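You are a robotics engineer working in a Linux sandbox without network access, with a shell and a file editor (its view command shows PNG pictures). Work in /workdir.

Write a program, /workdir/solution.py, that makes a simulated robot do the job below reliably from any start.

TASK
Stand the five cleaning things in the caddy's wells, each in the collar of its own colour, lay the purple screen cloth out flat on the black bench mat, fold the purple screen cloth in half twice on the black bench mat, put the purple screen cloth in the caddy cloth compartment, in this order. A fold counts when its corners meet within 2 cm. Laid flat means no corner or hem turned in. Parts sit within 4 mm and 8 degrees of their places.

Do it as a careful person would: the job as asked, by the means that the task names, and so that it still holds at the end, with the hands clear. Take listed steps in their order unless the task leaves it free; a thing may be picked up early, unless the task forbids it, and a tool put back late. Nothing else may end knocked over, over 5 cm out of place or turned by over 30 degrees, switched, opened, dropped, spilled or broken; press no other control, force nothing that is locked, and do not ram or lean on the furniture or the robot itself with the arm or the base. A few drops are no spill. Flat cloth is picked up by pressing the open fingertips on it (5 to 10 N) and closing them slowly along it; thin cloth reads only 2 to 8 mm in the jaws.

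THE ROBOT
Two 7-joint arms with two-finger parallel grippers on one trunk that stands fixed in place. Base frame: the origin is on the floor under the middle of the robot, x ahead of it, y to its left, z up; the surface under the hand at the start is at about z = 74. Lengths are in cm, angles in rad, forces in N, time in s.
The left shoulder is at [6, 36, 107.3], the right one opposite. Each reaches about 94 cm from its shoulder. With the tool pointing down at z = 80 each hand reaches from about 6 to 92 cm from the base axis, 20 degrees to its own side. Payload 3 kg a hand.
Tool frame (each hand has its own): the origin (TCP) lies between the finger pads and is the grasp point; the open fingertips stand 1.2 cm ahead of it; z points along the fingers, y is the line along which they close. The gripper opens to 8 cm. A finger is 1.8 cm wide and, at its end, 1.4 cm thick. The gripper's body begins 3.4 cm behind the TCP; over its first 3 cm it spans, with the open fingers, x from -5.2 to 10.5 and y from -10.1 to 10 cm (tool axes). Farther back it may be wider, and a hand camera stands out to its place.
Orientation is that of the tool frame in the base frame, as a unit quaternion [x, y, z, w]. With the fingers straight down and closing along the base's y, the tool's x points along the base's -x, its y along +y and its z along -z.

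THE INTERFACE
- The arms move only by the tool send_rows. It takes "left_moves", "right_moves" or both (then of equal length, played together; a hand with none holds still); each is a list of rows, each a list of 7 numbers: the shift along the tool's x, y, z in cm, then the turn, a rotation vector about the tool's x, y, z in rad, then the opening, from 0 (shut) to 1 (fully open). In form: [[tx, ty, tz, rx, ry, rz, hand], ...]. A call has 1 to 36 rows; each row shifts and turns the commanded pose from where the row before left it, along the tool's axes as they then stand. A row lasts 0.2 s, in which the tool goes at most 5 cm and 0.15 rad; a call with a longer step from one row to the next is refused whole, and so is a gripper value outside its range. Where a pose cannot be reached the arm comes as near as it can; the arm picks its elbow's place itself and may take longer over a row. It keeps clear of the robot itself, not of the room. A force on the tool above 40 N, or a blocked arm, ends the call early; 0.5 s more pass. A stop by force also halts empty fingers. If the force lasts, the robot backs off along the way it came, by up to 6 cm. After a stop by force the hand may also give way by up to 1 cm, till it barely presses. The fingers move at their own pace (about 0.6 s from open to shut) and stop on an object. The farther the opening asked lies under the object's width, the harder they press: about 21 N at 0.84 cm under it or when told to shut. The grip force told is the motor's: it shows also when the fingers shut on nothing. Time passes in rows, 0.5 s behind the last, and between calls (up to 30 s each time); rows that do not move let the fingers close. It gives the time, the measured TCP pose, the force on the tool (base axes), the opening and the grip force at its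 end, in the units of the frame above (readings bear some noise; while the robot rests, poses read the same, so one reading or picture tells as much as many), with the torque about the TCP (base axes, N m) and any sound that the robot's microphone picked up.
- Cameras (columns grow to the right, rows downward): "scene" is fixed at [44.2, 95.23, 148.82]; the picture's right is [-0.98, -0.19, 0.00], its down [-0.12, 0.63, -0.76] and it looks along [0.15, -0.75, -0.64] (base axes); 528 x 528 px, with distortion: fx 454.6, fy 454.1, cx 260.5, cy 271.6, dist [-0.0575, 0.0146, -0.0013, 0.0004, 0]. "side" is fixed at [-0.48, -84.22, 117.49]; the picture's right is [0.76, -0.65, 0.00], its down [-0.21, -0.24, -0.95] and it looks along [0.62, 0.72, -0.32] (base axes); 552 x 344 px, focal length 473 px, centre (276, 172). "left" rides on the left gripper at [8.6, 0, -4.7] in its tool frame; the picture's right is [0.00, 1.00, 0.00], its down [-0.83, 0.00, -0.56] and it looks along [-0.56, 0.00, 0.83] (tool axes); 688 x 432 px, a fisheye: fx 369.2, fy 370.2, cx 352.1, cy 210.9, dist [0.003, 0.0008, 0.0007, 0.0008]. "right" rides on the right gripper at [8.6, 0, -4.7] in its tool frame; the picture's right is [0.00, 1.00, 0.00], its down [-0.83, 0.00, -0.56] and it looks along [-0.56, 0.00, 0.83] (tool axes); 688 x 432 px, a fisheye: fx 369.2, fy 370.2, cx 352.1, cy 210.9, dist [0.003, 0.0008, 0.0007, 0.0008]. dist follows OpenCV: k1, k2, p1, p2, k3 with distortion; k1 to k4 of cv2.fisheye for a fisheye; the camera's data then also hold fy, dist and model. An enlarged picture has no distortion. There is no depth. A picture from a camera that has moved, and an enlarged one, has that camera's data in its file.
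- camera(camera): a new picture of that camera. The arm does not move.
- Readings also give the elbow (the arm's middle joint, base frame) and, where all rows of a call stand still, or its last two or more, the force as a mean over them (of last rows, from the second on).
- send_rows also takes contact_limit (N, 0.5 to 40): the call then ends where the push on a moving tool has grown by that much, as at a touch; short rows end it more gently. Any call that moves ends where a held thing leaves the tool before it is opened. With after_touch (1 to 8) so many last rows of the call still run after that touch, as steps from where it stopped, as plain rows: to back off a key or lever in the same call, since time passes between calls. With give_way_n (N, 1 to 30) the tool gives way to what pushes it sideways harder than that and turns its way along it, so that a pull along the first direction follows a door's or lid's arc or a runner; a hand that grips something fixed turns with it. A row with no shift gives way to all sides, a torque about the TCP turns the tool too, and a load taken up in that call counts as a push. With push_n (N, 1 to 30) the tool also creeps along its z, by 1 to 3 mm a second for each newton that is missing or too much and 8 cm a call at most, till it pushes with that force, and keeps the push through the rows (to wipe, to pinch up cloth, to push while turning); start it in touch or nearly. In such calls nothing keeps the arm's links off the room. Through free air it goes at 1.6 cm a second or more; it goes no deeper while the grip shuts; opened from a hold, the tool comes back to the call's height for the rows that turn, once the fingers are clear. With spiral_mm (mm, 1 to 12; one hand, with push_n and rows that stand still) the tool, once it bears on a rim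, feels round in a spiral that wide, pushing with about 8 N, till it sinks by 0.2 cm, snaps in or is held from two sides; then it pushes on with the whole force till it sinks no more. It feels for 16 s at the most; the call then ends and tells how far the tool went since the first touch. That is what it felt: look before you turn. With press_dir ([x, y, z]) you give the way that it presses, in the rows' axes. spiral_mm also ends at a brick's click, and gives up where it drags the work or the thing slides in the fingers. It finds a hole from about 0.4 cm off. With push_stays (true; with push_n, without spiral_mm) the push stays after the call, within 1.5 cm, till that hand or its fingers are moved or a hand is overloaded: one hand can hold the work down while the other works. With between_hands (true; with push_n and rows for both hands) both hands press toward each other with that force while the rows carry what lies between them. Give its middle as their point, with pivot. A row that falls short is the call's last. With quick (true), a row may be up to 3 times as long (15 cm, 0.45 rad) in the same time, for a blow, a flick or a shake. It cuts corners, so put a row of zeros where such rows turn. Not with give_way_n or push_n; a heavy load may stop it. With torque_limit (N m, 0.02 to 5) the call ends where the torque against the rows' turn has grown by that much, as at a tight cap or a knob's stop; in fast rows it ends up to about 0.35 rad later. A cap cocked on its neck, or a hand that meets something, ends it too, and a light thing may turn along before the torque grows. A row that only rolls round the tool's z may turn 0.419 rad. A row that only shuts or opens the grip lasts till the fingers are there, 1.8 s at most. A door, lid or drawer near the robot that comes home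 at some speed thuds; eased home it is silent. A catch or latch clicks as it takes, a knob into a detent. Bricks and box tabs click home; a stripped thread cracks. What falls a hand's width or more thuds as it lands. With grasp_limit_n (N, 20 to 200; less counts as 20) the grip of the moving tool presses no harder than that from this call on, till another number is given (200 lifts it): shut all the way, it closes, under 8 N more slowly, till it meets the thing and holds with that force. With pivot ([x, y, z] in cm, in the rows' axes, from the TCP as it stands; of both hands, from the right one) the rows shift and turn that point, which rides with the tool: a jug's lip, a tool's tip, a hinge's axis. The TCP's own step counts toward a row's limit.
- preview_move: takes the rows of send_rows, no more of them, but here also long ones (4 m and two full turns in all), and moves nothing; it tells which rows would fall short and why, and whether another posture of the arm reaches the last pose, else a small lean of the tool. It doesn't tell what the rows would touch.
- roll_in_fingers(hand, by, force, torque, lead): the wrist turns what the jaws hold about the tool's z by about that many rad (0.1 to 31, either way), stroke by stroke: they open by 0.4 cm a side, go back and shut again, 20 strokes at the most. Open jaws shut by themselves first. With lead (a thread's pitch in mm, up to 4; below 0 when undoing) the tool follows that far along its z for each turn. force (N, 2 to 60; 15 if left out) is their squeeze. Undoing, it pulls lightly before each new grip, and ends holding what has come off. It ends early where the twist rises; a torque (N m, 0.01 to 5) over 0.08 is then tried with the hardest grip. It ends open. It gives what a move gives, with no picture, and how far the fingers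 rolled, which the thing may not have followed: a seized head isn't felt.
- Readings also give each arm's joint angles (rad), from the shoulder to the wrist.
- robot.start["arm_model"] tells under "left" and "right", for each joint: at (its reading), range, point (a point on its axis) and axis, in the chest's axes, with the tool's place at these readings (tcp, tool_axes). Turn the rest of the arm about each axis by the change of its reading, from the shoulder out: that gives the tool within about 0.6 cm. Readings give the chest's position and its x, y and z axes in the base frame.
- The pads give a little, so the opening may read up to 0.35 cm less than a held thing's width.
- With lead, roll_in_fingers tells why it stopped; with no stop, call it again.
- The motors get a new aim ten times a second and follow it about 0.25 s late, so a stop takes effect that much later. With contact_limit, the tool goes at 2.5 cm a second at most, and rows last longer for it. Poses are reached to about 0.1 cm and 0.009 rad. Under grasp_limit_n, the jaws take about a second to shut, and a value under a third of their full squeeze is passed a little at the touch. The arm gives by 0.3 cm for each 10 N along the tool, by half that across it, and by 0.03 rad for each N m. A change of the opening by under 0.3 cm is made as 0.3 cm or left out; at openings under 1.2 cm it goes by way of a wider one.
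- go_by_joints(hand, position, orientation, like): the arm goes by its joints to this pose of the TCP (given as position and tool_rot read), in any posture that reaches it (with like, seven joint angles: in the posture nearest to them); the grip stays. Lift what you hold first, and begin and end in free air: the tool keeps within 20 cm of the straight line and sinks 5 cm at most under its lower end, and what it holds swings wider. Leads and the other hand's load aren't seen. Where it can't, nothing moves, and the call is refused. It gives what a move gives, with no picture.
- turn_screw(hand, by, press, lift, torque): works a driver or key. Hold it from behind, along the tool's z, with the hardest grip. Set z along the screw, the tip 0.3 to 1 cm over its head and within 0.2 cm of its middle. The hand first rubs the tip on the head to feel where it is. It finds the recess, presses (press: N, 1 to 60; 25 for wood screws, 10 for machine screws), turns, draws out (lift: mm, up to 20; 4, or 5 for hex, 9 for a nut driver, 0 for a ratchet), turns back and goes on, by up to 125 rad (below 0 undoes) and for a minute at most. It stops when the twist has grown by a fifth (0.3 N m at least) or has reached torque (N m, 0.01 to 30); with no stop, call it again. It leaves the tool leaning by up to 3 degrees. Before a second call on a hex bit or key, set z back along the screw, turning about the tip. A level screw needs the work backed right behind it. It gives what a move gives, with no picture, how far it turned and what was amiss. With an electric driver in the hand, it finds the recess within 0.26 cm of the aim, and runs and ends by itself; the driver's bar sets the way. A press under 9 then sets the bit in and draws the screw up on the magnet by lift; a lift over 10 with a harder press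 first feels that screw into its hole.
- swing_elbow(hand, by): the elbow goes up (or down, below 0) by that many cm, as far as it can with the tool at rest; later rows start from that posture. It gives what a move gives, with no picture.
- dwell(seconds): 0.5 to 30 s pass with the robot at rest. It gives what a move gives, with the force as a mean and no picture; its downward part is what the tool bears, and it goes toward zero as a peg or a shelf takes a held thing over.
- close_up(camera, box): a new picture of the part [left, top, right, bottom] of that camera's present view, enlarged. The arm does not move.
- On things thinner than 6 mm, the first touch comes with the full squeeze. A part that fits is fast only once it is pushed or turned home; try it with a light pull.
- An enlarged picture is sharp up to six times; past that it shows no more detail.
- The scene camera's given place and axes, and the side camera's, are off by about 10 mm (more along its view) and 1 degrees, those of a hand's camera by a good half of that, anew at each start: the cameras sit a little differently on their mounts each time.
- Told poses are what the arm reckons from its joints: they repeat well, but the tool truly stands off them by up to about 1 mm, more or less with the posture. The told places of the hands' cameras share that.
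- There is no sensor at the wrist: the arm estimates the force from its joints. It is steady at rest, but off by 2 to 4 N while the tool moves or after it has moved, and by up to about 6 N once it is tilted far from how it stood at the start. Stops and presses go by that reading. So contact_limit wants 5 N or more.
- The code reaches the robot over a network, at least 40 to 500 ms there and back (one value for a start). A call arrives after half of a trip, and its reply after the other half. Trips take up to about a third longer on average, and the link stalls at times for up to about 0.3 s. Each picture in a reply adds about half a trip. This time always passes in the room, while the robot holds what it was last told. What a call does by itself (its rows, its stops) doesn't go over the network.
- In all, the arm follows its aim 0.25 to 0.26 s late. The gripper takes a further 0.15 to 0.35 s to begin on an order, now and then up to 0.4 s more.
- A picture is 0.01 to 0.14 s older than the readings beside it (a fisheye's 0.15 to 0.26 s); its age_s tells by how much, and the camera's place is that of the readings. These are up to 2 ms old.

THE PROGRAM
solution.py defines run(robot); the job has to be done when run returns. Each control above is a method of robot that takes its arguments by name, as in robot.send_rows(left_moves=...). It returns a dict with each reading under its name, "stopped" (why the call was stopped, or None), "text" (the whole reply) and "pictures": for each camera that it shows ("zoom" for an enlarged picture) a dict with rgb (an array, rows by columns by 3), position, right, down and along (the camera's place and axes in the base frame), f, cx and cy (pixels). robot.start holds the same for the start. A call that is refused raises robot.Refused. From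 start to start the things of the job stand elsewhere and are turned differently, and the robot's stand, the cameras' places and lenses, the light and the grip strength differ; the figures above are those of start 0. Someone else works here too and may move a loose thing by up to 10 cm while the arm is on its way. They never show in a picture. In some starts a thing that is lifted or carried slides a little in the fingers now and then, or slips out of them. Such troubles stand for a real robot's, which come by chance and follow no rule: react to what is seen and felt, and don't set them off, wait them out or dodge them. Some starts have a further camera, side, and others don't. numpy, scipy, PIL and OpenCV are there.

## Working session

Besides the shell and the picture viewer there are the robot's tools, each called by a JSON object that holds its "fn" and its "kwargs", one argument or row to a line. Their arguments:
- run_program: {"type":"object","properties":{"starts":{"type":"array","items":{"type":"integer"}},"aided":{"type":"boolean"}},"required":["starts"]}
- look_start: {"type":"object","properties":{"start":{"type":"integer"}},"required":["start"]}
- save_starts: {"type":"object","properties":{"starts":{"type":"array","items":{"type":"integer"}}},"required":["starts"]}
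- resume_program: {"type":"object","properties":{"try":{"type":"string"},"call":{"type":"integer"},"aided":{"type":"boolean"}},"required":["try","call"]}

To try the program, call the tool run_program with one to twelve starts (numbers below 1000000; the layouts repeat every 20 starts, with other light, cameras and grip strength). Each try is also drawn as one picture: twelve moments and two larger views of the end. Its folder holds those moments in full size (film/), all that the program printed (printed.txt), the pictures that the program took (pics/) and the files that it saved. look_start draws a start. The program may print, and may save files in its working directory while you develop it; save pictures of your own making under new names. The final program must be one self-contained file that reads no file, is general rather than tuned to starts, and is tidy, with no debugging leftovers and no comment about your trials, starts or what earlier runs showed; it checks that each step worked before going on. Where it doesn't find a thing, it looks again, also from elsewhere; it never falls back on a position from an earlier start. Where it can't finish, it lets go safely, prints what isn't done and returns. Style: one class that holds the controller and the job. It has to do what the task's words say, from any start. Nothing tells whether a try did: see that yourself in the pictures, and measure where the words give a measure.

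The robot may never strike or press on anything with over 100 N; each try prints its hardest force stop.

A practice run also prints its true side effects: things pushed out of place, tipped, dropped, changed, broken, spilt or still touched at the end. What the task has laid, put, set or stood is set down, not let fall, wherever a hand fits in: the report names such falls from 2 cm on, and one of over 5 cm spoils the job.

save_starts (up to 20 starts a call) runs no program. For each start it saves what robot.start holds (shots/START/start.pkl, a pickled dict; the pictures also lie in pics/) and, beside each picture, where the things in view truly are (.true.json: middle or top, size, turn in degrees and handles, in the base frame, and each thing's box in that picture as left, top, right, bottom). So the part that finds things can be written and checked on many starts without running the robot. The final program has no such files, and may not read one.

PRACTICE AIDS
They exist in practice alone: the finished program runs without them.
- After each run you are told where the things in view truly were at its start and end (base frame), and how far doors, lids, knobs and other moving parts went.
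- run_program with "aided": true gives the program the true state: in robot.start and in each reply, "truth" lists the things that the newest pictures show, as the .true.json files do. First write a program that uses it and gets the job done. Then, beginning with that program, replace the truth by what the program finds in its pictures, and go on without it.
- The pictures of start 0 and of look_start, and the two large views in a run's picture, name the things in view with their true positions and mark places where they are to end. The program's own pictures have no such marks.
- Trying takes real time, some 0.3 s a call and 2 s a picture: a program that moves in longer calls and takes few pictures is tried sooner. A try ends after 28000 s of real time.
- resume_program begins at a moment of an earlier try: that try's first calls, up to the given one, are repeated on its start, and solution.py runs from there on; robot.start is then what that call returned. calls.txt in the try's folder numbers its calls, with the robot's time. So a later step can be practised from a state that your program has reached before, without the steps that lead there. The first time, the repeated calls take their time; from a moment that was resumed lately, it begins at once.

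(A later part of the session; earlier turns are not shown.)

```bash
cd /workdir && cat src/60_clothsee.py src/70_cloth.py src/80_fold.py
```

```text
    # ------------------------------------------------------------------ seeing the cloth

    def cloth_shape(self, views, height=BENCH + 0.1):
        """The cloth's outline on the bench, counter-clockwise and evenly spaced, or None."""
        low = self.on_mat(-32, -62)
        cloth = clear = False
        for view in views:
            mask, seen = self.from_above(view, self.coloured(view, PURPLE).astype(np.float32), low, low + [64, 130], CELL, height)
            cloth, clear = cloth | (seen & (mask > 0.5)), clear | (seen & (mask <= 0.5))
        mask = ndimage.binary_opening(ndimage.binary_closing(cloth & ~clear, iterations=2))
        contours, _ = cv2.findContours(mask.astype(np.uint8), cv2.RETR_EXTERNAL, cv2.CHAIN_APPROX_NONE)
        contour = max(contours, key=cv2.contourArea, default=None)
        if contour is None or cv2.contourArea(contour) * CELL ** 2 < 6:
            return None
        cells = contour[:, 0, ::-1]
        points = ndimage.gaussian_filter1d(low + cells * CELL, 1.2, axis=0, mode="wrap")
        if cv2.contourArea(points.astype(np.float32), oriented=True) < 0:
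            points, cells = points[::-1], cells[::-1]
        sure = ~ndimage.binary_dilation(~(cloth | clear), iterations=3)[tuple(cells.T)]
        run = np.r_[0, np.cumsum(np.linalg.norm(np.diff(points, axis=0), axis=1))]
        even = np.arange(0, run[-1], CELL)
        points = np.column_stack([np.interp(even, run, column) for column in points.T])
        shape = SimpleNamespace(points=points, sure=np.interp(even, run, sure) > 0.99,
                                area=cv2.contourArea(contour) * CELL ** 2, middle=low + np.argwhere(mask).mean(0) * CELL)
        shape.corners = self.corners(shape)
        return shape

    def corners(self, shape):
        """The outline's pointed places, each with its two edges and how far it is from a flat right angle."""
        points, reach = shape.points, int(2.5 / CELL)
        before, after = points - np.roll(points, reach, 0), np.roll(points, -reach, 0) - points
        turn = np.degrees(np.arctan2(before[:, 0] * after[:, 1] - before[:, 1] * after[:, 0], np.sum(before * after, 1)))
        found = []
        for k in np.flatnonzero((turn == ndimage.maximum_filter1d(turn, 2 * reach, mode="wrap")) & (turn > 35)):
            arcs = [(k + way * np.arange(int(0.7 / CELL), int(4.5 / CELL))) % len(points) for way in (1, -1)]
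            if not shape.sure[np.r_[k, arcs[0][:12], arcs[1][:12]]].all():
                continue
            middles = np.array([points[arc].mean(0) for arc in arcs])
            edges = np.array([np.linalg.svd(points[arc] - middle)[2][0] for arc, middle in zip(arcs, middles)])
            edges *= np.sign(np.sum(edges * (middles - points[k]), 1))[:, None]
            normals = edges[:, ::-1] * [-1, 1]
            angle = np.degrees(np.arccos(np.clip(edges[0] @ edges[1], -1, 1)))
            if not 15 < angle < 150:
                continue
            tip = np.linalg.solve(normals, np.sum(normals * middles, 1))
            waviness = max(np.std((points[arc] - middle) @ normal) for arc, middle, normal in zip(arcs, middles, normals))
            blunt = np.linalg.norm(points - tip, axis=1).min()
            found.append(SimpleNamespace(tip=tip if blunt < 0.6 else points[k], edges=edges, inward=self.unit(edges.sum(0)),
                                         angle=angle, index=k, flaw=abs(angle - 88) / 20 + waviness / 0.15 + blunt / 0.6))
        return found

    def rectangle(self, shape):
        """The least rectangle round an outline: its corners [near, far][left, right], its size, how much of
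        it is filled and how far the outline stays from each corner."""
        box = cv2.boxPoints(cv2.minAreaRect(shape.points.astype(np.float32))).astype(float)
        ends = box[np.argsort(box @ self.heading(self.mat[2]))].reshape(2, 2, 2)
        corners = np.array([end[np.argsort(-end[:, 1])] for end in ends])
        depth, width = corners[1, 0] - corners[0, 0], corners[0, 0] - corners[0, 1]
        size = np.linalg.norm([depth, width], axis=1)
        return SimpleNamespace(corners=corners, size=size, inward=self.unit(depth), leftward=self.unit(width),
                               middle=box.mean(0), filled=shape.area / size.prod(), shape=shape,
                               gaps=cdist(corners.reshape(4, 2), shape.points).min(1).reshape(2, 2))

    def side(self, box, way):
        """The middle of that side of a rectangle's cloth which faces a way."""
        offsets = box.shape.points - box.middle
        return box.middle + way * np.median((offsets @ way)[(np.abs(offsets @ [-way[1], way[0]]) < 3.5) & (offsets @ way > 0)])

    def layers(self, box):
        """1, 2 or 4 where a rectangle is the cloth laid flat, or neatly folded once or twice; else 0."""
        for count, size, under, over, filled, gap in ((1, (CLOTH, CLOTH), 0.8, 2.0, 0.94, 1.3),
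                                                      (2, (CLOTH / 2, CLOTH), 0.8, 1.4, 0.94, 1.3),
                                                      (4, (CLOTH / 2, CLOTH / 2), 1.0, 1.5, 0.92, 2.2)):
            excess = box.size - size
            if -under < excess.min() and excess.max() < over and box.filled > filled and box.gaps.max() < gap:
                return count
        return 0

    def trailing(self, shape, direction):
        """The well formed corner that lies farthest in a direction."""
        extreme = np.max(shape.points @ direction)
        corners = [c for c in shape.corners if c.tip @ direction > extreme - 6 and c.angle < 125]
        self.check(corners, "no corner of the cloth lay free")
        return max(corners, key=lambda c: c.tip @ direction - 2 * c.flaw)

    def hem_ends(self, shape):
        """Two clean corners with a whole hem between them, the left one first, or None."""
        pairs = [(a, b) for a in shape.corners for b in shape.corners
                 if a.tip[1] > b.tip[1] and max(a.flaw, b.flaw) < 2.0 and abs(np.linalg.norm(a.tip - b.tip) - CLOTH) < 1.5
                 and np.max(a.edges @ self.unit(b.tip - a.tip)) > 0.95 and np.max(b.edges @ self.unit(a.tip - b.tip)) > 0.95]
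        return min(pairs, key=lambda pair: pair[0].flaw + pair[1].flaw + abs(pair[0].tip[0] - pair[1].tip[0]) / 15, default=None)

    # ------------------------------------------------------------------ handling the cloth

    def spot(self, depth, across=0.0, height=BENCH):
        """A point at a depth from the bench's front edge, across from the lane that both hands reach well."""
        return self.at_height(self.on_mat(depth - FRONT, np.clip(-self.mat[1], -8.0, 6.0) + across), height)

    def pose_at(self, hand, position, yaw):
        """A position with the stance at this yaw that leans least and still reaches it."""
        away = self.heading(self.azimuth(hand, position) - yaw)
        stances = [(yaw, lean * away[0], lean * away[1]) for lean in (0, 4, 8, 12, 16, 20)]
        return np.array(position, float), next((s for s in stances if self.reaches(hand, position, s, 0.7)), stances[0])

    def overlook(self, hand, point, height=40.0):
        """The cloth's outline, seen from nearly straight above a point, or None."""
        for pitch in (-25, -15, -5, 5, 15):
            sight = self.heading(pitch + 27)
            eye = self.at_height(point, BENCH) + height * np.array([-sight[1], 0, sight[0]])
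            position = eye - self.tool(0, pitch) @ [8.6, 0, -4.7]
            if self.reaches(hand, position, (0, pitch), 1.0):
                break
        self.travel(hand, position, (0, pitch), 0.2)
        return self.cloth_shape([self.look(hand)])

    def find_cloth(self, height=46.0):
        """The cloth's outline, looked for first where it was left and then all over the bench."""
        for place in (self.cloth_place, self.spot(21), self.on_mat(-3, -41), self.on_mat(-3, 35)):
            shape = None
            for _ in range(0 if place is None else 3):
                hand = "left" if place[1] > self.spot(21, 6)[1] else "right"
                self.use(hand)
                shape = self.overlook(hand, place, height)
                if not shape or shape.sure.mean() > 0.99:
                    break
                place, height = shape.middle, 46.0
            if shape:
                self.cloth_place = shape.middle
                return shape
        raise Unfinished("the cloth was not found")

    def has_cloth(self, *hands):
        return all(0.07 < self.width(hand) < 1.5 and self.opening[hand] == 0 for hand in hands)

    def apart(self):
        return float(np.linalg.norm(self.position("left") - self.position("right")))

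    def hover(self, poses, gap):
        """Bring one or both hands over their poses; two of them turn before they come near each other."""
        if len(poses) == 2:
            self.move(**{h: [(self.at_height(p, 92.0) + [0, SIDE[h] * max(17 - abs(p[1] - self.spot(0)[1]), 0), 0], s, gap / 8)]
                         for h, (p, s) in poses.items()})
        self.move(**{h: [(self.at_height(p, 89.0), s, gap / 8)] for h, (p, s) in poses.items()})

    def touch(self, poses, gap, force):
        """Set the fingertips of one or both hands, gap apart, down on the cloth."""
        self.move(step=2.0, **{h: [(self.at_height(p, BENCH + 4.8), s, gap / 8)] for h, (p, s) in poses.items()})
        self.move(step=0.8, options={"contact_limit": 8}, **{h: [(self.at_height(p, BENCH + TIP + 0.65),)] for h, (p, _) in poses.items()})
        self.send({h: [[0.0] * 6 + [gap / 8]] * 2 for h in poses}, push_n=force)

    def gather(self, hands, gap, end, force, toward=(0.0, 0.0)):
        """Close the pressed fingertips slowly from gap to end; the finger on the side `toward` stays in place."""
        for _ in range(3):
            gaps = np.r_[gap, np.arange(gap - 0.4, max(end, 1.3), -0.4), [g for g in (0.9, 0.45) if end < g < gap], end, end]
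            ways = {h: self.at_height(toward, 0.0) @ self.orientation(h) / 2 for h in hands}
            rows = {h: [[*(ways[h] * shut).tolist(), 0.0, 0.0, 0.0, g / 8] for g, shut in zip(gaps, -np.diff(np.r_[gap, gaps]))]
                    for h in hands}
            if not self.send(rows, push_n=force):
                return
            gap = max(end, *(self.width(h) for h in hands))

    def pinch(self, poses, gap, force=7, toward=(0.0, 0.0)):
        """Pinch up the cloth with one or both hands; returns whether they hold it."""
        self.touch(poses, gap, force)
        self.gather(poses, gap, 0.0, force, toward)
        self.move(step=0.6, rest=1, **{h: [(self.position(h) + 1.2 * UP, None, 0.0)] for h in poses})
        if self.has_cloth(*poses):
            return True
        self.release(*poses)
        return False

    def lift_off(self, *hands):
        self.move(step=2.0, **{h: [(self.at_height(self.position(h), max(89.0, self.position(h)[2])),)] for h in hands})

    def release(self, *hands, gap=4.0):
        """Open the fingers where they are and lift them off."""
        self.move(rest=3, **{h: [(None, None, gap / 8)] for h in hands})
        self.lift_off(*hands)

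    def take(self, hand, corner, hem, along=1.3, across=3.2, gap=4.0):
        """Pinch the cloth at a corner, a little along one of its hems, closing along the other."""
        for attempt in range(3):
            yaw = self.azimuth(hand, corner.tip) - SIDE[hand] * 45
            yaw += self.wrap(self.bearing(corner.edges[hem]) - yaw)
            if not -185 < SIDE[hand] * (yaw - self.azimuth(hand, corner.tip)) < 95:
                yaw -= 180 * np.sign(yaw)
            self.travel(hand, *self.pose_at(hand, self.at_height(corner.tip, 89.0), yaw), 0.2)
            shape = self.cloth_shape([self.look(hand)])
            close = [c for c in (shape.corners if shape else []) if np.linalg.norm(c.tip - corner.tip) < 2.5]
            self.check(close, "the cloth's corner was not where it had been seen")
            corner = min(close, key=lambda c: c.flaw)
            yaw += self.wrap(self.bearing(corner.edges[hem]) - yaw, 180)
            point = corner.tip + (along + 0.3 * attempt) * corner.edges[hem] + (across + 0.5 * attempt) * corner.edges[1 - hem]
            if self.pinch({hand: self.pose_at(hand, self.at_height(point, BENCH + 2), yaw)}, gap + 0.8 * attempt):
                return
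        raise Unfinished("the cloth's corner could not be pinched")

    def tow(self, step=2.5, **paths):
        """Lead the held cloth along a path for each hand."""
        self.check(not self.move(step=step, rest=1, **paths) and self.has_cloth(*paths), "the cloth was lost on the way")

    def lead(self, hand, points, yaw, step=2.5):
        """Lead the cloth with one hand through points given as (depth, across, height)."""
        self.tow(step, **{hand: [self.pose_at(hand, self.spot(*point), yaw) for point in points]})

    def lead_both(self, points, apart, yaws=(-90, 90), step=2.5):
        """The same with both hands side by side; the points are for the middle between them."""
        self.tow(step, **{hand: [self.pose_at(hand, self.spot(depth, across + SIDE[hand] * apart / 2, height), yaw)
                                 for depth, across, height in points] for hand, yaw in zip(HANDS, yaws)})

    def stretch(self, most):
        """Draw the hands apart until the cloth between them is taut; returns how far apart to keep them."""
        self.go("left", self.position("left") + [0, max(most - self.apart(), 0.1), 0], step=0.25, options={"contact_limit": 5})
        return self.apart() - 0.6

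    def let_down(self):
        """Lower whatever cloth the hands still hold onto the mat, let go, and take the hands away."""
        hands = [hand for hand in HANDS if self.has_cloth(hand)]
        if hands:
            middle = np.mean([self.position(hand) for hand in hands], axis=0)
            if middle[2] > 80 or middle[0] < self.spot(3)[0]:
                goal = self.spot(18, 0, 78.5)
                shifts = [self.at_height(goal, max(middle[2], 86.0)) - middle, goal - middle]
                self.move(step=2.5, **{hand: [(self.position(hand) + shift,) for shift in shifts] for hand in hands})
                self.cloth_place = goal[:2]
            self.release(*hands)
        self.part()

    def part(self):
        """Lift both hands and take them to their own sides."""
        self.lift_off(*HANDS)
        if self.apart() < 34:
            self.move(**{h: [(self.position(h) + [0, SIDE[h] * 14, 3],)] for h in HANDS})

    # ------------------------------------------------------------------ laying the cloth out

    def toss(self, shape):
        """Take the cloth up and trail it out on the mat, so that a corner lies free at its right end."""
        hand = "left" if shape.middle[1] > self.spot(21, 12)[1] else "right"
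        self.use(hand)
        corner = min(shape.corners, key=lambda c: c.flaw, default=None)
        if corner and corner.flaw < 1.6 and shape.area > 300:
            self.take(hand, corner, 0)
        else:
            pose = self.pose_at(hand, self.at_height(shape.middle, BENCH + 3.5), 0)
            self.travel(hand, self.at_height(pose[0], 90.0), pose[1], 0.75)
            self.go(hand, pose[0], step=1.0, options={"contact_limit": 6})
            self.move(rest=3, **{hand: [(None, None, 0.0)]})
            self.check(self.has_cloth(hand) or self.pinch({hand: pose}, 5.0), "the cloth could not be taken up")
        self.cloth_place = self.spot(19, -6)[:2]
        rise = self.at_height((self.position(hand)[:2] + shape.middle) / 2, 104.0)
        self.tow(3.0, **{hand: [self.pose_at(hand, rise, self.stance(hand)[0])]})
        self.tow(4.0, **{hand: [self.pose_at(hand, p, 0) for p in (self.at_height(rise, 119.0), self.spot(19, -24, 119.0))]})
        self.lead(hand, [(19, -24, 112.0), (19, 6, 81.0), (19, 12, 78.0)], 0)
        self.release(hand)

    def free_corner(self, hand, point, way):
        shape = self.overlook(hand, point)
        self.check(shape, "the cloth was not where it had been laid")
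        return self.trailing(shape, self.heading(way))

    def open_out(self):
        """From a trailed-out cloth, work up to holding it by two neighbouring corners. Trailed by one corner it
        shows the opposite one, and trailed by those two it shows a third."""
        self.use("right")
        self.take("right", self.free_corner("right", self.spot(21, -12), -90), 0)
        self.lead("right", [(19, self.position("right")[1] - self.spot(19)[1] + 12, 100.0), (17, 6, 121.0), (17, 6, 114.0),
                            (17, -26, 81.0), (17, -33, 77.5)], 45)
        corner = self.free_corner("left", self.spot(17, -2), 90)
        self.check(np.linalg.norm(corner.tip - self.position("right")[:2]) > 33.5, "the cloth was not held by a corner")
        self.take("left", corner, 1, 1.5, 6.0)
        yaws = (self.stance("left")[0] + self.wrap(-45 - self.stance("left")[0], 180), 45)
        self.lead_both([(30, -3, 103.0)], self.apart() - 3, yaws, 3.0)
        self.lead_both([(30, -3, 97.0), (13, -3, 80.0), (10, -3, 78.0)], self.stretch(40.0), yaws)
        self.release("left")
        corner = self.free_corner("left", self.spot(23), -15)
        self.check(20 < np.linalg.norm(corner.tip - self.position("right")[:2]) < 31, "no neighbouring corner lay free")
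        self.take("left", corner, 1)

    def take_hem(self, ends):
        """Take two neighbouring corners, one in each hand."""
        self.use("right")
        for hand, corner, other in (("right", ends[1], ends[0]), ("left", ends[0], ends[1])):
            self.take(hand, corner, int(np.argmax(corner.edges @ (other.tip - corner.tip))))

    def lay(self):
        """Lay the cloth down toward the robot, so that the hem that was held unfolds over the bench's edge."""
        self.cloth_place = self.spot(19)[:2]
        self.lead_both([(24, 0, 98.0), (20, 0, 110.0)], min(self.apart(), 26) - 2, step=3.0)
        self.lead_both([(30, 0, 110.0), (30, 0, 105.0), (26, 0, 100.0), (6, 0, 81.0), (-3, 0, 77.5)], self.stretch(28.5), step=2.0)
        self.release(*HANDS)

    def draw_back(self):
        """Press on the far hem and slide the cloth back over the edge onto the mat, which smooths it."""
        self.use("right")
        shape = self.overlook("right", self.spot(15), 42.0)
        self.check(shape and shape.area > 450, "the cloth did not lie open")
        points = ndimage.gaussian_filter1d(shape.points, 2, axis=0, mode="wrap")
        poses = {}
        for hand in HANDS:
            corner = points[np.argmax(points @ [1.0, SIDE[hand]])]
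            poses[hand] = self.pose_at(hand, self.at_height(corner - [1.8, SIDE[hand] * 2.8], BENCH + 2), -SIDE[hand] * 60)
        self.check(poses["left"][0][1] - poses["right"][0][1] > 17, "the cloth did not lie open")
        self.hover(poses, 0.0)
        self.touch(poses, 0.0, 5)
        goals = {h: self.pose_at(h, [self.spot(35.0)[0], *self.position(h)[1:]], -SIDE[h] * 60) for h in HANDS}
        self.move(step=0.7, rest=1, options={"push_n": 5}, **{h: [goal] for h, goal in goals.items()})
        self.part()
        self.cloth_place = self.spot(21)[:2]

    # ------------------------------------------------------------------ folding and stowing the cloth

    def pair(self, middle, line, apart, lean=0.0, splay=(0.0, 0.0)):
        """Poses of two hands that hold a fold whose line runs from the right hand to the left one. Both lean
        their fingers by lean to the left of that line, and by splay toward each other."""
        return {h: (middle + SIDE[h] * apart / 2 * self.at_height(self.heading(line), 0.0),
                    (line - 90 - SIDE[h] * 90, pitch, -SIDE[h] * lean)) for h, pitch in zip(HANDS, splay)}

    def tow_pair(self, pairs):
        self.tow(1.5, **{h: [pair[h] for pair in pairs] for h in HANDS})

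    def fold_once(self, box):
        """Lift the flat cloth by the line across its middle and draw it, doubled, over the bench's edge onto the mat."""
        line = self.bearing(box.leftward)
        poses = {h: (self.side(box, SIDE[h] * box.leftward) - SIDE[h] * 2.0 * box.leftward, (line - 90 - SIDE[h] * 90, 0, 0))
                 for h in HANDS}
        self.hover(poses, 4.5)
        self.check(self.pinch(poses, 4.5), "the cloth's sides could not be pinched")
        apart, middle = self.apart(), (self.position("left") + self.position("right")) / 2
        way = ((-3, 93.0, 0), (-3, 83.0, 0), (5, 77.5, 0), (9, 76.3, 22), (22, 76.0, 22))
        self.tow_pair([self.pair(self.at_height(middle, 93.0), line, apart)]
                      + [self.pair(self.spot(depth, 0, height), self.mat[2] + 90, apart, lean) for depth, height, lean in way])
        self.release(*HANDS)
        self.cloth_place = self.spot(15)[:2]

    def bare_lower_hem(self, box):
        """Ruck up the upper layer behind the open hem: a pinch holds only the layer that it stands on."""
        poses = {"right": (self.side(box, -box.inward) + 4.1 * box.inward, (self.bearing(box.leftward), 0, 0))}
        self.use("right")
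        self.hover(poses, 4.5)
        self.touch(poses, 4.5, 5)
        self.gather(poses, 4.5, 1.7, 5, box.inward)
        self.lift_off("right")

    def landing(self, apart):
        """A way for the hanging packet onto the mat, as nearly in line with the compartment as the arms reach."""
        way = ((-27, 92.5, 0), (-27, 90.0, 0), (-23, 87.5, 0), (-16, 85.0, 0), (-6, 77.5, 0), (-3, 76.6, -15), (0, 76.6, -15))
        last = self.on_mat(0, 19)[1] - self.spot(0)[1]
        for depth in np.arange(21.5, 11.0, -1.0):
            for end in np.arange(last, last - 14, -2.0):
                pairs = [self.pair(self.spot(depth, end + across, height), self.mat[2], apart, lean, (3, 20) if height > 80 else (8, 14))
                         for across, height, lean in way]
                if all(self.reaches(h, *pair[h], 0.5) for pair in pairs for h in HANDS):
                    return pairs
        raise Unfinished("the arms do not reach a place for the second fold")

    def fold_again(self, box):
        """Lift the folded strip by the line across its middle and lay it down sideways, its roll toward the caddy."""
        self.bare_lower_hem(box)
        line = self.bearing(box.inward)
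        poses = {"left": (self.side(box, box.inward) - 1.3 * box.inward, (line - 180, 10, 0)),
                 "right": (self.side(box, -box.inward) + 0.9 * box.inward, (line, 18, 0))}
        self.hover(poses, 4.5)
        self.check(self.pinch(poses, 4.5), "the folded cloth could not be pinched")
        apart, middle = self.apart(), (self.position("left") + self.position("right")) / 2
        pairs = self.landing(apart)
        self.tow_pair([self.pair(self.at_height(middle, 92.5), line, apart, 0, (8, 16)), *pairs])
        self.cloth_place = (self.position("left") + self.position("right"))[:2] / 2 - [0, 6]
        self.release(*HANDS)
        self.part()

    def in_compartment(self, across, height):
        return self.at_height(self.placed(self.caddy, COMPARTMENT, across), height)

    def stow(self):
        """Grip the packet by its roll and trail it over the caddy's wall into the compartment."""
        self.use("left")
        self.locate_caddy()
        shape = self.overlook("left", self.cloth_place, 30.0)
        self.check(shape and self.layers(box := self.rectangle(shape)) == 4, "the packet no longer lay as it was left")
        poses = {"left": (self.side(box, box.leftward) + 0.1 * box.leftward, (self.bearing(box.inward), 0, 0))}
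        self.hover(poses, 5.0)
        self.check(self.pinch(poses, 5.0, 5, -box.leftward), "the packet could not be gripped")
        start, stance = self.position("left"), (self.caddy[2], 0, 0)
        approach = self.in_compartment(-11, 81.7)
        self.tow(1.2, left=[(self.at_height(start[:2] + box.leftward, 79.0),),
                            (self.at_height([approach[0], (start[1] + approach[1]) / 2], 81.0), stance), (approach,),
                            (self.in_compartment(-8, 82.0),), (self.in_compartment(2, 79.0),),
                            (self.in_compartment(6.4, 76.8), (self.caddy[2], 0, -15))])
        self.release("left", gap=2.4)
        self.cloth_place = self.in_compartment(0, BENCH)[:2]

    def is_stowed(self, box):
        local = self.placed([0, 0, -self.caddy[2]], *(box.shape.points - self.in_compartment(0, BENCH)[:2]).T)
        return self.layers(box) == 4 and np.abs(local).max() < 10.2

    def on_the_mat(self, box):
        local = self.placed([0, 0, -self.mat[2]], *(box.shape.points - self.mat[:2]).T)
        return np.all(np.abs(local) < MAT / 2 + 0.3)

    def do_cloth(self):
        """Look at the cloth and do the step that follows from how it lies, until it is stowed."""
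        reached, relaid = 0, 0
        for _ in range(24):
            try:
                box = self.rectangle(self.find_cloth(46.0 if reached == 0 else 34.0))
                layers = self.layers(box) if self.on_the_mat(box) else 0
                if reached == 4 and self.is_stowed(box):
                    return
                if layers == 1:
                    reached = 1
                    self.fold_once(box)
                elif layers == 2 and reached >= 1:
                    reached = 2
                    self.fold_again(box)
                elif layers == 4 and reached >= 2:
                    reached = 4
                    self.stow()
                else:
                    reached, ends = 0, self.hem_ends(box.shape) if box.shape.area > 650 and relaid < 2 else None
                    relaid = relaid + 1 if ends else 0
                    if ends:
                        self.take_hem(ends)
                    else:
                        self.toss(box.shape)
                        self.open_out()
                    self.lay()
                    self.draw_back()
            except Unfinished as trouble:
                print(f"once more: {trouble}")
                self.let_down()
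        raise Unfinished("the cloth could not be folded and stowed")
```

```bash
cd /workdir && cat src/40_things.py src/50_stock.py
```

```text
    # ------------------------------------------------------------------ seeing the five things

    def balanced(self, view):
        return (view.rgb * (self.balance.get(view.camera, np.ones(3)) / 255)).astype(np.float32)

    def coloured(self, view, colour):
        """Mask of the pixels that have this colour."""
        hue, strength, light = cv2.split(cv2.cvtColor(cv2.GaussianBlur(self.balanced(view), (0, 0), 0.9),
                                                      cv2.COLOR_RGB2HSV))
        mask = (np.abs(self.wrap(hue - colour.hue)) < colour.spread) & (strength > colour.pale)
        return (mask & (strength * light > 0.035)).astype(np.uint8)

    def tint(self, view, colour):
        """How much of this colour each pixel holds; zero for any grey."""
        weights = np.cos(np.radians(colour.hue - np.array([0, 120, 240])))
        return cv2.GaussianBlur(self.balanced(view) @ weights.astype(np.float32), (0, 0), 0.8)

    def outline(self, view, thing, foot, axis, beyond=0.0):
        """Points on the outline of a thing's coloured part as the camera sees it, moved outward by beyond."""
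        levels, radii = np.array(thing.shape).T
        eye = self.camera_pose(view)[0] - foot
        eye_level = eye @ axis
        near = self.unit(eye - eye_level * axis)
        distance = max(eye @ near, 1e-3)
        side = np.linspace(0.4, thing.painted - 0.4 - thing.label[1] + thing.label[0], 14)
        side = side + (side > thing.label[0]) * (thing.label[1] - thing.label[0])
        slope = (np.interp(side + 0.05, levels, radii) - np.interp(side - 0.05, levels, radii)) / 0.1
        graze = np.arccos(np.clip((np.interp(side, levels, radii) + slope * (eye_level - side)) / distance, -0.9, 0.9))
        arc = np.linspace(-0.9, 0.9, 15) * graze[0]
        height = np.concatenate([side, side, np.full(15, thing.heel), np.full(9, thing.painted)])
        angle = np.concatenate([graze, -graze, arc if eye_level > 0 else np.pi + arc, np.linspace(-0.9, 0.9, 9)])
        outward = np.outer(np.cos(angle), near) + np.outer(np.sin(angle), np.cross(axis, near))
        points = foot + np.outer(height, axis) + np.interp(height, levels, radii)[:, None] * outward
        tangent = np.vstack([np.tile(axis, (28, 1)), np.cross(axis, outward[28:])])
        normal = self.unit(np.cross(tangent, points - foot - eye))
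        away = np.vstack([outward[:28], 0.3 * outward[28:43] - axis, np.tile(axis, (9, 1))])
        return points + beyond * normal * np.sign(np.sum(normal * away, 1))[:, None]

    def trace(self, view, tint, thing, foot, axis, reach):
        """Where the colour ends near each outline point: pixels, normals (per cm) and whether found."""
        middle = self.project(view, self.outline(view, thing, foot, axis))
        normal = (self.project(view, self.outline(view, thing, foot, axis, 0.1)) - middle) / 0.1
        scale = np.maximum(np.linalg.norm(normal, axis=1), 1.0)
        reach = np.maximum(reach, 3.0 / scale)
        offsets = np.outer(reach, np.linspace(-1, 1, 25))
        lines = middle[:, None] + offsets[..., None] * normal[:, None]
        profile = self.sample(tint, lines)
        inner, outer = profile[:, :4].mean(1), profile[:, -4:].mean(1)
        share = np.clip((profile - outer[:, None]) / np.maximum(inner - outer, 1e-3)[:, None], 0, 1)
        edge = ((share[:, 1:] + share[:, :-1]).mean(1) - 1) * reach
        found = (inner - outer > 0.04) & (outer < 0.45 * inner) & self.in_picture(view, lines).all(1)
        return middle + edge[:, None] * normal, normal / scale[:, None] ** 2, found

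    def fit_pose(self, views, thing, pose_of, values, stiffness, reaches=(0.5, 0.3, 0.2)):
        """Fit the values of pose_of(values) -> (foot, axis) to the colour's edges; also the share that agrees."""
        tints = [self.tint(view, thing) for view in views]
        start = values = np.array(values, float)

        def misfit(trial):
            parts = [np.sum((self.project(view, self.outline(view, thing, *pose_of(trial))) - pixels) * normal, 1)[found]
                     for view, (pixels, normal, found) in zip(views, traces)]
            return np.concatenate([(trial - start) * stiffness, *parts])

        for reach in reaches:
            traces = [self.trace(view, tint, thing, *pose_of(values), reach) for view, tint in zip(views, tints)]
            values = least_squares(misfit, values, loss="cauchy", f_scale=reach / 5, max_nfev=25).x
        return values, np.sum(np.abs(misfit(values)[len(start):]) < 0.1) / (52 * len(views))

    def resting(self, thing, values):
        """Foot and axis of a thing that stands at (x, y) or lies with its foot at (x, y) toward a heading."""
        floor = WELL_FLOOR if self.in_caddy(values[:2]) else BENCH
        if len(values) == 2:
            return self.at_height(values, floor), UP
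        rise = (max(radius for _, radius in thing.shape) - thing.shape[0][1]) / 5.5
        return self.at_height(values[:2], floor + thing.shape[0][1]), self.unit([*self.heading(values[2]), rise])

    def in_caddy(self, points, margin=0.0):
        local = self.placed([0, 0, -self.caddy[2]], *(np.asarray(points)[..., :2] - self.caddy[:2]).T)
        return np.all(np.abs(local) < CADDY / 2 + margin, axis=-1)

    def on_bench(self, point):
        """Whether a point lies on the part of the bench that is worked on, and not behind the leaflet."""
        x, y = self.placed([0, 0, -self.mat[2]], *(point[:2] - self.mat[:2]))
        ahead, beside = self.placed([0, 0, -self.caddy[2]], *(point[:2] - self.caddy[:2]))
        return abs(x) < 33 and -57 < y < 68 and not (ahead > WELL_ROW + 5 and abs(beside) < 24)

    def find_thing(self, view, name, near=None):
        """The best match of a thing in a view, standing or lying, or None; near is where it may still stand."""
        thing = THINGS[name]
        mask = self.coloured(view, thing)
        collar = self.well(thing) + (thing.collar + 0.6) * self.heading(np.arange(0, 360, 20)).T
        cv2.fillPoly(mask, [self.project(view, self.at_height(collar, COLLAR_TOP)).round().astype(np.int32)], 0)
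        soft = cv2.GaussianBlur(mask.astype(np.float32), (0, 0), 1.0)
        shifts = self.at_height(np.stack(np.meshgrid(*[np.arange(-2.4, 2.5, 0.3)] * 2), -1).reshape(-1, 1, 2), 0.0)

        def shifted(guess):
            foot, axis = self.resting(thing, guess)
            inner, outer = (self.sample(soft, self.project(view, shifts + self.outline(view, thing, foot, axis, beyond))).mean(1)
                            for beyond in (-0.3, 0.3))
            return np.max(inner - outer), np.r_[guess[:2] + shifts[np.argmax(inner - outer), 0, :2], guess[2:]]

        guesses = [] if near is None else [shifted(near[:2])]
        _, _, stats, middles = cv2.connectedComponentsWithStats(cv2.dilate(mask, np.ones((5, 5), np.uint8)))
        for k in 1 + np.argsort(-stats[1:, cv2.CC_STAT_AREA])[:6]:
            upright, lying = (self.on_level(view, middles[k], BENCH + h) for h in (thing.painted / 2, 1.5))
            size = stats[k, cv2.CC_STAT_AREA] * (np.linalg.norm(upright - view.origin) / view.focal[0]) ** 2
            if self.on_bench(upright) and 1.5 < size < 110:
                turned = [shifted(np.r_[lying[:2] - self.heading(a) * thing.painted / 2, a]) for a in range(0, 360, 12)]
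                guesses += [shifted(upright[:2]), *sorted(turned, key=lambda guess: -guess[0])[:2]]
        best = None
        for contrast, guess in guesses:
            if contrast > 0.28:
                values, agree = self.fit_pose([view], thing, lambda v: self.resting(thing, v), guess,
                                              np.array([0.02, 0.02, 0.002])[:len(guess)])
                score = (agree + contrast) / 2 + (0.1 if len(guess) == 2 else 0.0)
                if score > (best.score if best else 0.48):
                    foot, axis = self.resting(thing, values)
                    best = SimpleNamespace(foot=foot, axis=axis, standing=len(guess) == 2, score=score)
        return best

    # ------------------------------------------------------------------ seeing the caddy

    def well(self, thing, caddy=None):
        return self.placed(self.caddy if caddy is None else caddy, WELL_ROW, thing.well)

    def find_caddy(self, view):
        """Place the caddy by its five coloured collars; returns whether they were seen."""
        cell, low, high = 0.15, self.on_mat(-12, 18), self.on_mat(26, 68)
        maps = []
        for thing in THINGS.values():
            mask, seen = self.from_above(view, self.coloured(view, thing).astype(np.float32), low, high, cell, COLLAR_TOP)
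            span = np.hypot(*np.meshgrid(*[np.arange(-20, 21) * cell] * 2)) - thing.collar
            ring, outside = np.abs(span) < 0.14, np.abs(span - 0.45) < 0.14
            maps.append(cv2.filter2D(mask * seen, -1, (ring / ring.sum() - outside / outside.sum()).astype(np.float32)))
        best = (0.0, None)
        for turn in np.arange(-30.0, 30.1, 1.5):
            offsets = [self.placed([0, 0, turn], 0.0, thing.well) / cell for thing in THINGS.values()]
            score = sum(ndimage.shift(m, -np.round(offset), order=0) for m, offset in zip(maps, offsets))
            index = np.unravel_index(score.argmax(), score.shape)
            if score[index] > best[0]:
                best = (score[index], np.array([*(low + np.array(index) * cell - WELL_ROW * self.heading(turn)), turn]))
        if best[0] < 0.9:
            return False
        self.caddy = best[1]
        return self.fit_caddy(view, 1e-3)

    def fit_caddy(self, view, stiffness=0.3):
        """Refine the caddy's place on what shows of its collars; returns whether enough of them did."""
        caddy, things = self.caddy, list(THINGS.values())
        tints = [self.tint(view, thing) * cv2.dilate(self.coloured(view, thing), np.ones((7, 7), np.uint8))
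                 for thing in things]
        spokes, offsets = self.heading(np.arange(0, 360, 10)).T, np.linspace(-0.42, 0.42, 15)

        def misfit(trial):
            return np.concatenate([np.linalg.norm(points - self.well(thing, trial), axis=1) - thing.collar
                                   for thing, points in zip(things, ridges)] + [[1e-3, 1e-3, stiffness] * (trial - self.caddy)])

        for _ in range(3):
            ridges = []
            for thing, tint in zip(things, tints):
                lines = self.well(thing, caddy) + spokes[:, None] * (thing.collar + offsets)[:, None]
                pixels = self.project(view, self.at_height(lines, COLLAR_TOP))
                profile = self.sample(tint, pixels)
                peak = profile.max(1)
                good = (peak > 0.08) & (profile[:, [0, -1]].max(1) < 0.4 * peak) & self.in_picture(view, pixels).all(1)
                weight = np.maximum(profile - 0.5 * peak[:, None], 0)[good]
                ridges.append(np.einsum("ij,ijk->ik", weight / weight.sum(1, keepdims=True), lines[good]))
            caddy = least_squares(misfit, caddy, loss="cauchy", f_scale=0.06).x
        if np.sum(np.abs(misfit(caddy)[:-3]) < 0.1) < 12:
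            return False
        self.caddy = caddy
        return True

    # ------------------------------------------------------------------ keeping clear

    def surface(self, thing, foot, axis):
        """Points on the surface of a thing."""
        levels, radii = np.array(thing.shape).T
        heights = np.linspace(0, levels[-1], 9)
        across = self.unit(np.cross(axis, [0.6, 0.8, 0.1]))
        ring = self.heading(np.arange(0, 360, 45)).T @ [across, np.cross(axis, across)]
        return (foot + heights[:, None, None] * axis + np.interp(heights, levels, radii)[:, None, None] * ring).reshape(-1, 3)

    def fixtures(self):
        """Points on the wall, on the caddy's rim and on the leaflet that leans behind it."""
        y, z = (a.ravel() for a in np.meshgrid(np.arange(-60.0, 70.0, 2.0), np.arange(0.0, 28.0, 2.0)))
        wall = np.column_stack([self.on_mat(np.full_like(y, WALL), y), BENCH + z])
        near = np.abs(y) < 36
        leaflet = np.column_stack([self.placed(self.caddy, WELL_ROW + 4.9 + 0.5 * z[near], y[near]), BENCH + z[near]])
        span = np.linspace(-0.5, 0.5, 26)
        rim = [self.placed(self.caddy, *(CADDY * np.column_stack(np.broadcast_arrays(x, y))).T)
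               for x, y in ((span, -0.5), (span, 0.5), (-0.5, span), (0.5, span), (0.28, span))]
        return np.vstack([wall, leaflet, self.at_height(np.vstack(rim), COLLAR_TOP)])

    def neighbours(self, name):
        return {other: self.surface(THINGS[other], seen.foot, seen.axis) for other, seen in self.seen.items() if other != name}

    def clearance(self, position, stance, gap, points):
        """Distance from the points, and from the bench, to a hand whose fingers stand gap apart."""
        axes = self.tool(*stance)
        local = (points - position) @ axes
        boxes = (([-5.2, -10.1, -25.0], [10.5, 10.1, -3.4]), ([-0.9, -gap / 2 - 1.5, -3.4], [0.9, gap / 2 + 1.5, TIP]))
        beyond = [np.maximum(low - local, local - high) for low, high in np.array(boxes)]
        distance = min(np.min(np.linalg.norm(np.maximum(b, 0), axis=1) + np.minimum(b.max(1), 0), initial=50) for b in beyond)
        return min(distance, position[2] - self.hang(stance) - BENCH)

    def hang(self, stance):
        """How far the gripper's body reaches below the TCP."""
        corners = np.array([[x, y, -3.4] for x in (-5.2, 10.5) for y in (-10.1, 10.1)])
        return -(corners @ self.tool(*stance)[2]).min()

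    def grasps(self, hand, name, foot):
        """Stances for holding a thing that stands at foot, best first, each with what is in its way or None."""
        thing, position = THINGS[name], foot + THINGS[name].grip * UP
        others, fixed = self.neighbours(name), self.fixtures()
        options = []
        for pitch in (8, 20, 32, 44):
            for yaw in range(-90, 91, 15):
                if not self.reaches(hand, position, (yaw, pitch), 1.0):
                    continue
                room = {key: self.clearance(position, (yaw, pitch), thing.width + 2.4, points)
                        for key, points in (*others.items(), ("fixtures", fixed))}
                tightest = min(room, key=room.get)
                if room["fixtures"] > 0.5:
                    cloth = self.clearance(position, (yaw, pitch), thing.width + 2.4, self.heap)
                    merit = min(room[tightest], 1.2) + 0.15 * min(cloth, 1.0) - pitch / 25 - abs(yaw) / 400
                    options.append((merit + 5 * (room[tightest] > 0.4), (yaw, pitch), None if room[tightest] > 0.4 else tightest))
        return [option[1:] for option in sorted(options, key=lambda option: -option[0])]

    def free_spot(self, name):
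        """The place on the mat, within reach of both hands, that is farthest from everything else."""
        taken = np.vstack([self.fixtures(), self.heap, *self.neighbours(name).values()])[:, :2]
        spots = np.array([self.on_mat(x, y) for x in np.arange(-17.0, 6.0, 2.0) for y in np.arange(-22.0, 22.0, 2.0)])
        spots = spots[(np.abs(spots[:, 1]) < 15) & (spots[:, 0] > 44) & (spots[:, 0] < 68)]
        room = np.linalg.norm(spots[:, None] - taken, axis=2).min(1)
        return self.at_height(spots[np.argmax(np.minimum(room, 13) + 0.05 * spots[:, 1] - 0.02 * spots[:, 0])], BENCH)

    # ------------------------------------------------------------------ finding, taking and setting down

    def scan(self, hand):
        """Take a picture and note the things that it shows well."""
        view = self.look(hand)
        for name in THINGS:
            found = None if name in self.stocked else self.find_thing(view, name, self.last_place.get(name))
            if found and (name not in self.seen or found.score > 0.75):
                self.seen[name] = found
        return view

    def note_heap(self, view):
        """Keep a rough dome over the crumpled cloth, to stay clear of it."""
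        low, cell = self.on_mat(-30, -62), 1.0
        mask, seen = self.from_above(view, self.coloured(view, PURPLE), low, low + [60, 124], cell, BENCH + 3)
        depth = ndimage.distance_transform_edt(ndimage.binary_fill_holes(mask * seen)) * cell
        if np.count_nonzero(depth) > 60:
            self.heap = np.column_stack([low + np.argwhere(depth) * cell, BENCH + np.minimum(2.5 + 1.5 * depth[depth > 0], 9.5)])

    def outlooks(self, near):
        """Poses from which the hands' cameras see the whole bench, those nearest to a point first."""
        poses = [(hand, np.array([*self.on_mat(x, SIDE[hand] * y), 98.0]), (SIDE[hand] * yaw, 0)) for hand in HANDS
                 for x, y, yaw in ((-16, 30, 75), (-22, 42, 0), (-6, 44, 0), (2, 24, 50), (-14, 50, -60),
                                   (-20, 10, 0), (-4, 14, 0), (-10, 12, -60))]
        poses = [pose for pose in poses if self.reaches(*pose)]
        return sorted(poses, key=lambda pose: np.linalg.norm(pose[1][:2] + 9 * self.heading(pose[2][0]) - near[:2]))

    def use(self, hand):
        """Take the other hand out of the way of this one."""
        self.park(HANDS[hand == "left"])

    def search(self, name, near):
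        """Look over the bench until a thing is found."""
        for hand, position, stance in self.outlooks(near):
            if name in self.seen:
                return
            self.use(hand)
            self.travel(hand, position, stance, 1.0)
            self.note_heap(self.scan(hand))
        if name not in self.seen:
            raise Unfinished(f"the {name} was not found")

    def pick(self, hand, name, stance):
        """Grip a standing thing near its top. Returns its foot and axis in the tool's axes, or None."""
        thing, expected = THINGS[name], self.seen.pop(name).foot
        opening = (thing.width + 2.4) / 8
        level = 87.0 + max(self.hang(stance), TIP)
        back = (level - BENCH - thing.grip) * np.tan(np.radians(stance[1])) * self.heading(stance[0])
        self.use(hand)
        self.travel(hand, self.at_height(expected[:2] - back, level), stance, opening)
        self.scan(hand)
        found = self.seen.get(name)
        if not found or not found.standing or np.linalg.norm(found.foot - expected) > 1.5:
            return None
        position = found.foot + thing.grip * UP
        top = self.at_height(position, found.foot[2] + thing.shape[-1][0] + TIP + 1.0)
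        stopped = (self.move(step=2.0, **{hand: [(self.at_height(position, level), stance), (top,)]})
                   or self.go(hand, position, stance, step=0.5, rest=1, options={"contact_limit": 8}))
        found = self.find_thing(self.look(hand), name, found.foot)
        if not stopped and found and found.standing and np.linalg.norm(found.foot + thing.grip * UP - position) < 0.9:
            self.settle(hand, found.foot + thing.grip * UP, stance)
            self.move(**{hand: [(None, None, (thing.width + 0.8) / 8), (None, None, 0.0)]}, rest=4)
            if abs(self.width(hand) - thing.width) < max(0.5, 0.3 * thing.width):
                axes = self.orientation(hand)
                return SimpleNamespace(name=name, foot=(found.foot - self.position(hand)) @ axes, axis=UP @ axes)
        self.let_go(hand, opening)
        return None

    def let_go(self, hand, opening):
        """Open the fingers a little and lift the hand straight off."""
        self.move(**{hand: [(None, None, opening)]}, rest=3)
        self.go(hand, self.at_height(self.position(hand), 87.0 + max(self.hang(self.stance(hand)), TIP)), step=1.5)

    def holding(self, hand, held):
        return self.width(hand) > 0.4 * THINGS[held.name].width

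    def check_grip(self, hand, held, view):
        """Measure anew how a thing sits in the fingers; returns whether it was seen there."""
        axes, position = self.orientation(hand), self.position(hand)

        def pose_of(values):
            turn = Rotation.from_rotvec([values[3], values[4], 0.0])
            return position + axes @ (turn.apply(held.foot) + values[:3]), axes @ turn.apply(held.axis)

        values, agree = self.fit_pose([view], THINGS[held.name], pose_of, np.zeros(5), np.array([0.3, 0.5, 0.1, 5.0, 1.0]),
                                      (0.8, 0.5, 0.3, 0.2))
        foot, axis = pose_of(values)
        held.foot, held.axis = (foot - position) @ axes, axis @ axes
        return agree > 0.4

    def hand_for(self, held, foot, stance):
        """Where the TCP has to be for the held thing's foot to be at this point."""
        return foot - self.tool(*stance) @ held.foot

    def carry(self, hand, held, route, stance):
        """Carry a thing along a route, no higher than is needed; returns whether it is still held."""
        thing, start, first = THINGS[held.name], self.position(hand), self.stance(hand)
        foot = self.foot_of(hand, held)
        points = np.vstack([self.fixtures(), self.heap, *self.neighbours(held.name).values()])
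        corners = np.array([foot, *route])[:, :2]
        way = np.vstack([np.linspace(a, b, 16) for a, b in zip(corners, corners[1:])])
        close = np.linalg.norm(points[:, None, :2] - way, axis=2).min(1) < max(r for _, r in thing.shape) + 1.5
        level = max(route[-1][2], np.max(points[close, 2], initial=BENCH) + 1.2)
        stances = [*np.linspace(first, [*stance, 0.0][:3], 16), *[stance] * (len(way) - 16)]
        while level < 86 and min(self.clearance(self.hand_for(held, self.at_height(spot, level), s), s, thing.width, points)
                                 for spot, s in zip(way[1:], stances[1:])) < 0.8:
            level += 1.0
        path = [(self.hand_for(held, self.at_height(spot, level), stance), stance) for spot in route]
        stopped = (self.go(hand, start + (level - foot[2]) * UP, step=1.0)
                   or self.move(step=2.5, turn=6.0, rest=1, **{hand: [*path, (self.hand_for(held, route[-1], stance),)]}))
        return not stopped and self.holding(hand, held)

    def lower(self, hand, held, level, step):
        """Lower the held thing's foot to a level or until it touches; returns the height that it reached."""
        for limit in (6, 8):
            height = self.foot_of(hand, held)[2]
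            if height > level + 0.75 and not self.go(hand, self.position(hand) - (height - level) * UP, step=step,
                                                     options={"contact_limit": limit}):
                break
        return self.foot_of(hand, held)[2]

    def foot_of(self, hand, held):
        return self.position(hand) + self.orientation(hand) @ held.foot

    def set_down(self, hand, held):
        """Stand the held thing on a free part of the mat."""
        thing, spot, pitch = THINGS[held.name], self.free_spot(held.name), self.stance(hand)[1]
        stance = next((s for s, _ in self.grasps(hand, held.name, spot) if abs(s[1] - pitch) < 5), (0, pitch))
        if self.carry(hand, held, [spot + 1.5 * UP], stance):
            self.check_grip(hand, held, self.look(hand))
            self.lower(hand, held, BENCH - 0.4, 0.2)
        self.seen[held.name] = SimpleNamespace(foot=self.at_height(self.foot_of(hand, held), BENCH), axis=UP, standing=True)
        self.let_go(hand, (thing.width + 1.6) / 8)

    # ------------------------------------------------------------------ stocking the caddy

    def insert(self, held):
        """Stand the thing that the left hand holds in its well; returns whether it went in."""
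        thing, stance = THINGS[held.name], (self.caddy[2], self.stance("left")[1])
        hover = COLLAR_TOP + 0.9
        route = [self.at_height(self.placed(self.caddy, WELL_ROW - back, thing.well), hover) for back in (7.0, 0.0)]
        if not self.carry("left", held, route, stance):
            return False
        for nudge in ((0, 0), (0.2, 0), (-0.2, 0), (0, 0.2), (0, -0.2)):
            view = self.look("left")
            if not self.fit_caddy(view) or not self.check_grip("left", held, view):
                return False
            goal = self.at_height(self.well(thing) + nudge, COLLAR_TOP + 0.4)
            self.settle("left", self.hand_for(held, goal, stance), stance)
            if (self.lower("left", held, COLLAR_TOP - 0.8, 0.1) < COLLAR_TOP - 0.55
                    and self.lower("left", held, WELL_FLOOR - 0.3, 0.2) < WELL_FLOOR + 0.8):
                self.let_go("left", (self.width("left") + 0.7) / 8)
                return True
            self.go("left", self.hand_for(held, self.at_height(goal, hover), stance), step=0.5, rest=1)
        return False

    def locate_caddy(self):
        for x, y, z in ((3, 42.5, 92), (0, 36, 94), (-4, 48, 94), (-8, 42.5, 96)):
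            self.travel("left", np.array([*self.on_mat(x, y), z]), (0, 5), 1.0)
            if self.find_caddy(self.look("left")):
                return
        raise Unfinished("the caddy was not found")

    def advance(self, name, shift=False):
        """Do the next thing that brings a thing nearer to its well, or (shift) only out of the way."""
        self.search(name, self.last_place.get(name, self.mat))
        found = self.seen[name]
        self.last_place[name] = found.foot
        if not found.standing:
            raise Unfinished("lying")
        hand = "left" if found.foot[1] > -18 else "right"
        options = self.grasps(hand, name, found.foot)
        if not options:
            raise Unfinished(f"the {name} is out of reach")
        stance, blocker = options[0]
        if blocker and not shift:
            return self.advance(blocker, True)
        held = self.pick(hand, name, stance)
        if held and hand == "left" and not shift and stance[1] < 25 and self.insert(held):
            self.stocked.append(name)
            self.seen[name] = SimpleNamespace(foot=self.at_height(self.well(THINGS[name]), WELL_FLOOR), axis=UP, standing=True)
        elif held and self.holding(hand, held):
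            self.set_down(hand, held)
        elif held:
            self.let_go(hand, 0.5)

    def stock_caddy(self):
        self.locate_caddy()
        for name in THINGS:
            self.search(name, self.on_mat(-20, 42 if name[0] in "gr" else -42))
        for name in THINGS:
            for _ in range(10):
                if name not in self.stocked:
                    self.advance(name)
```

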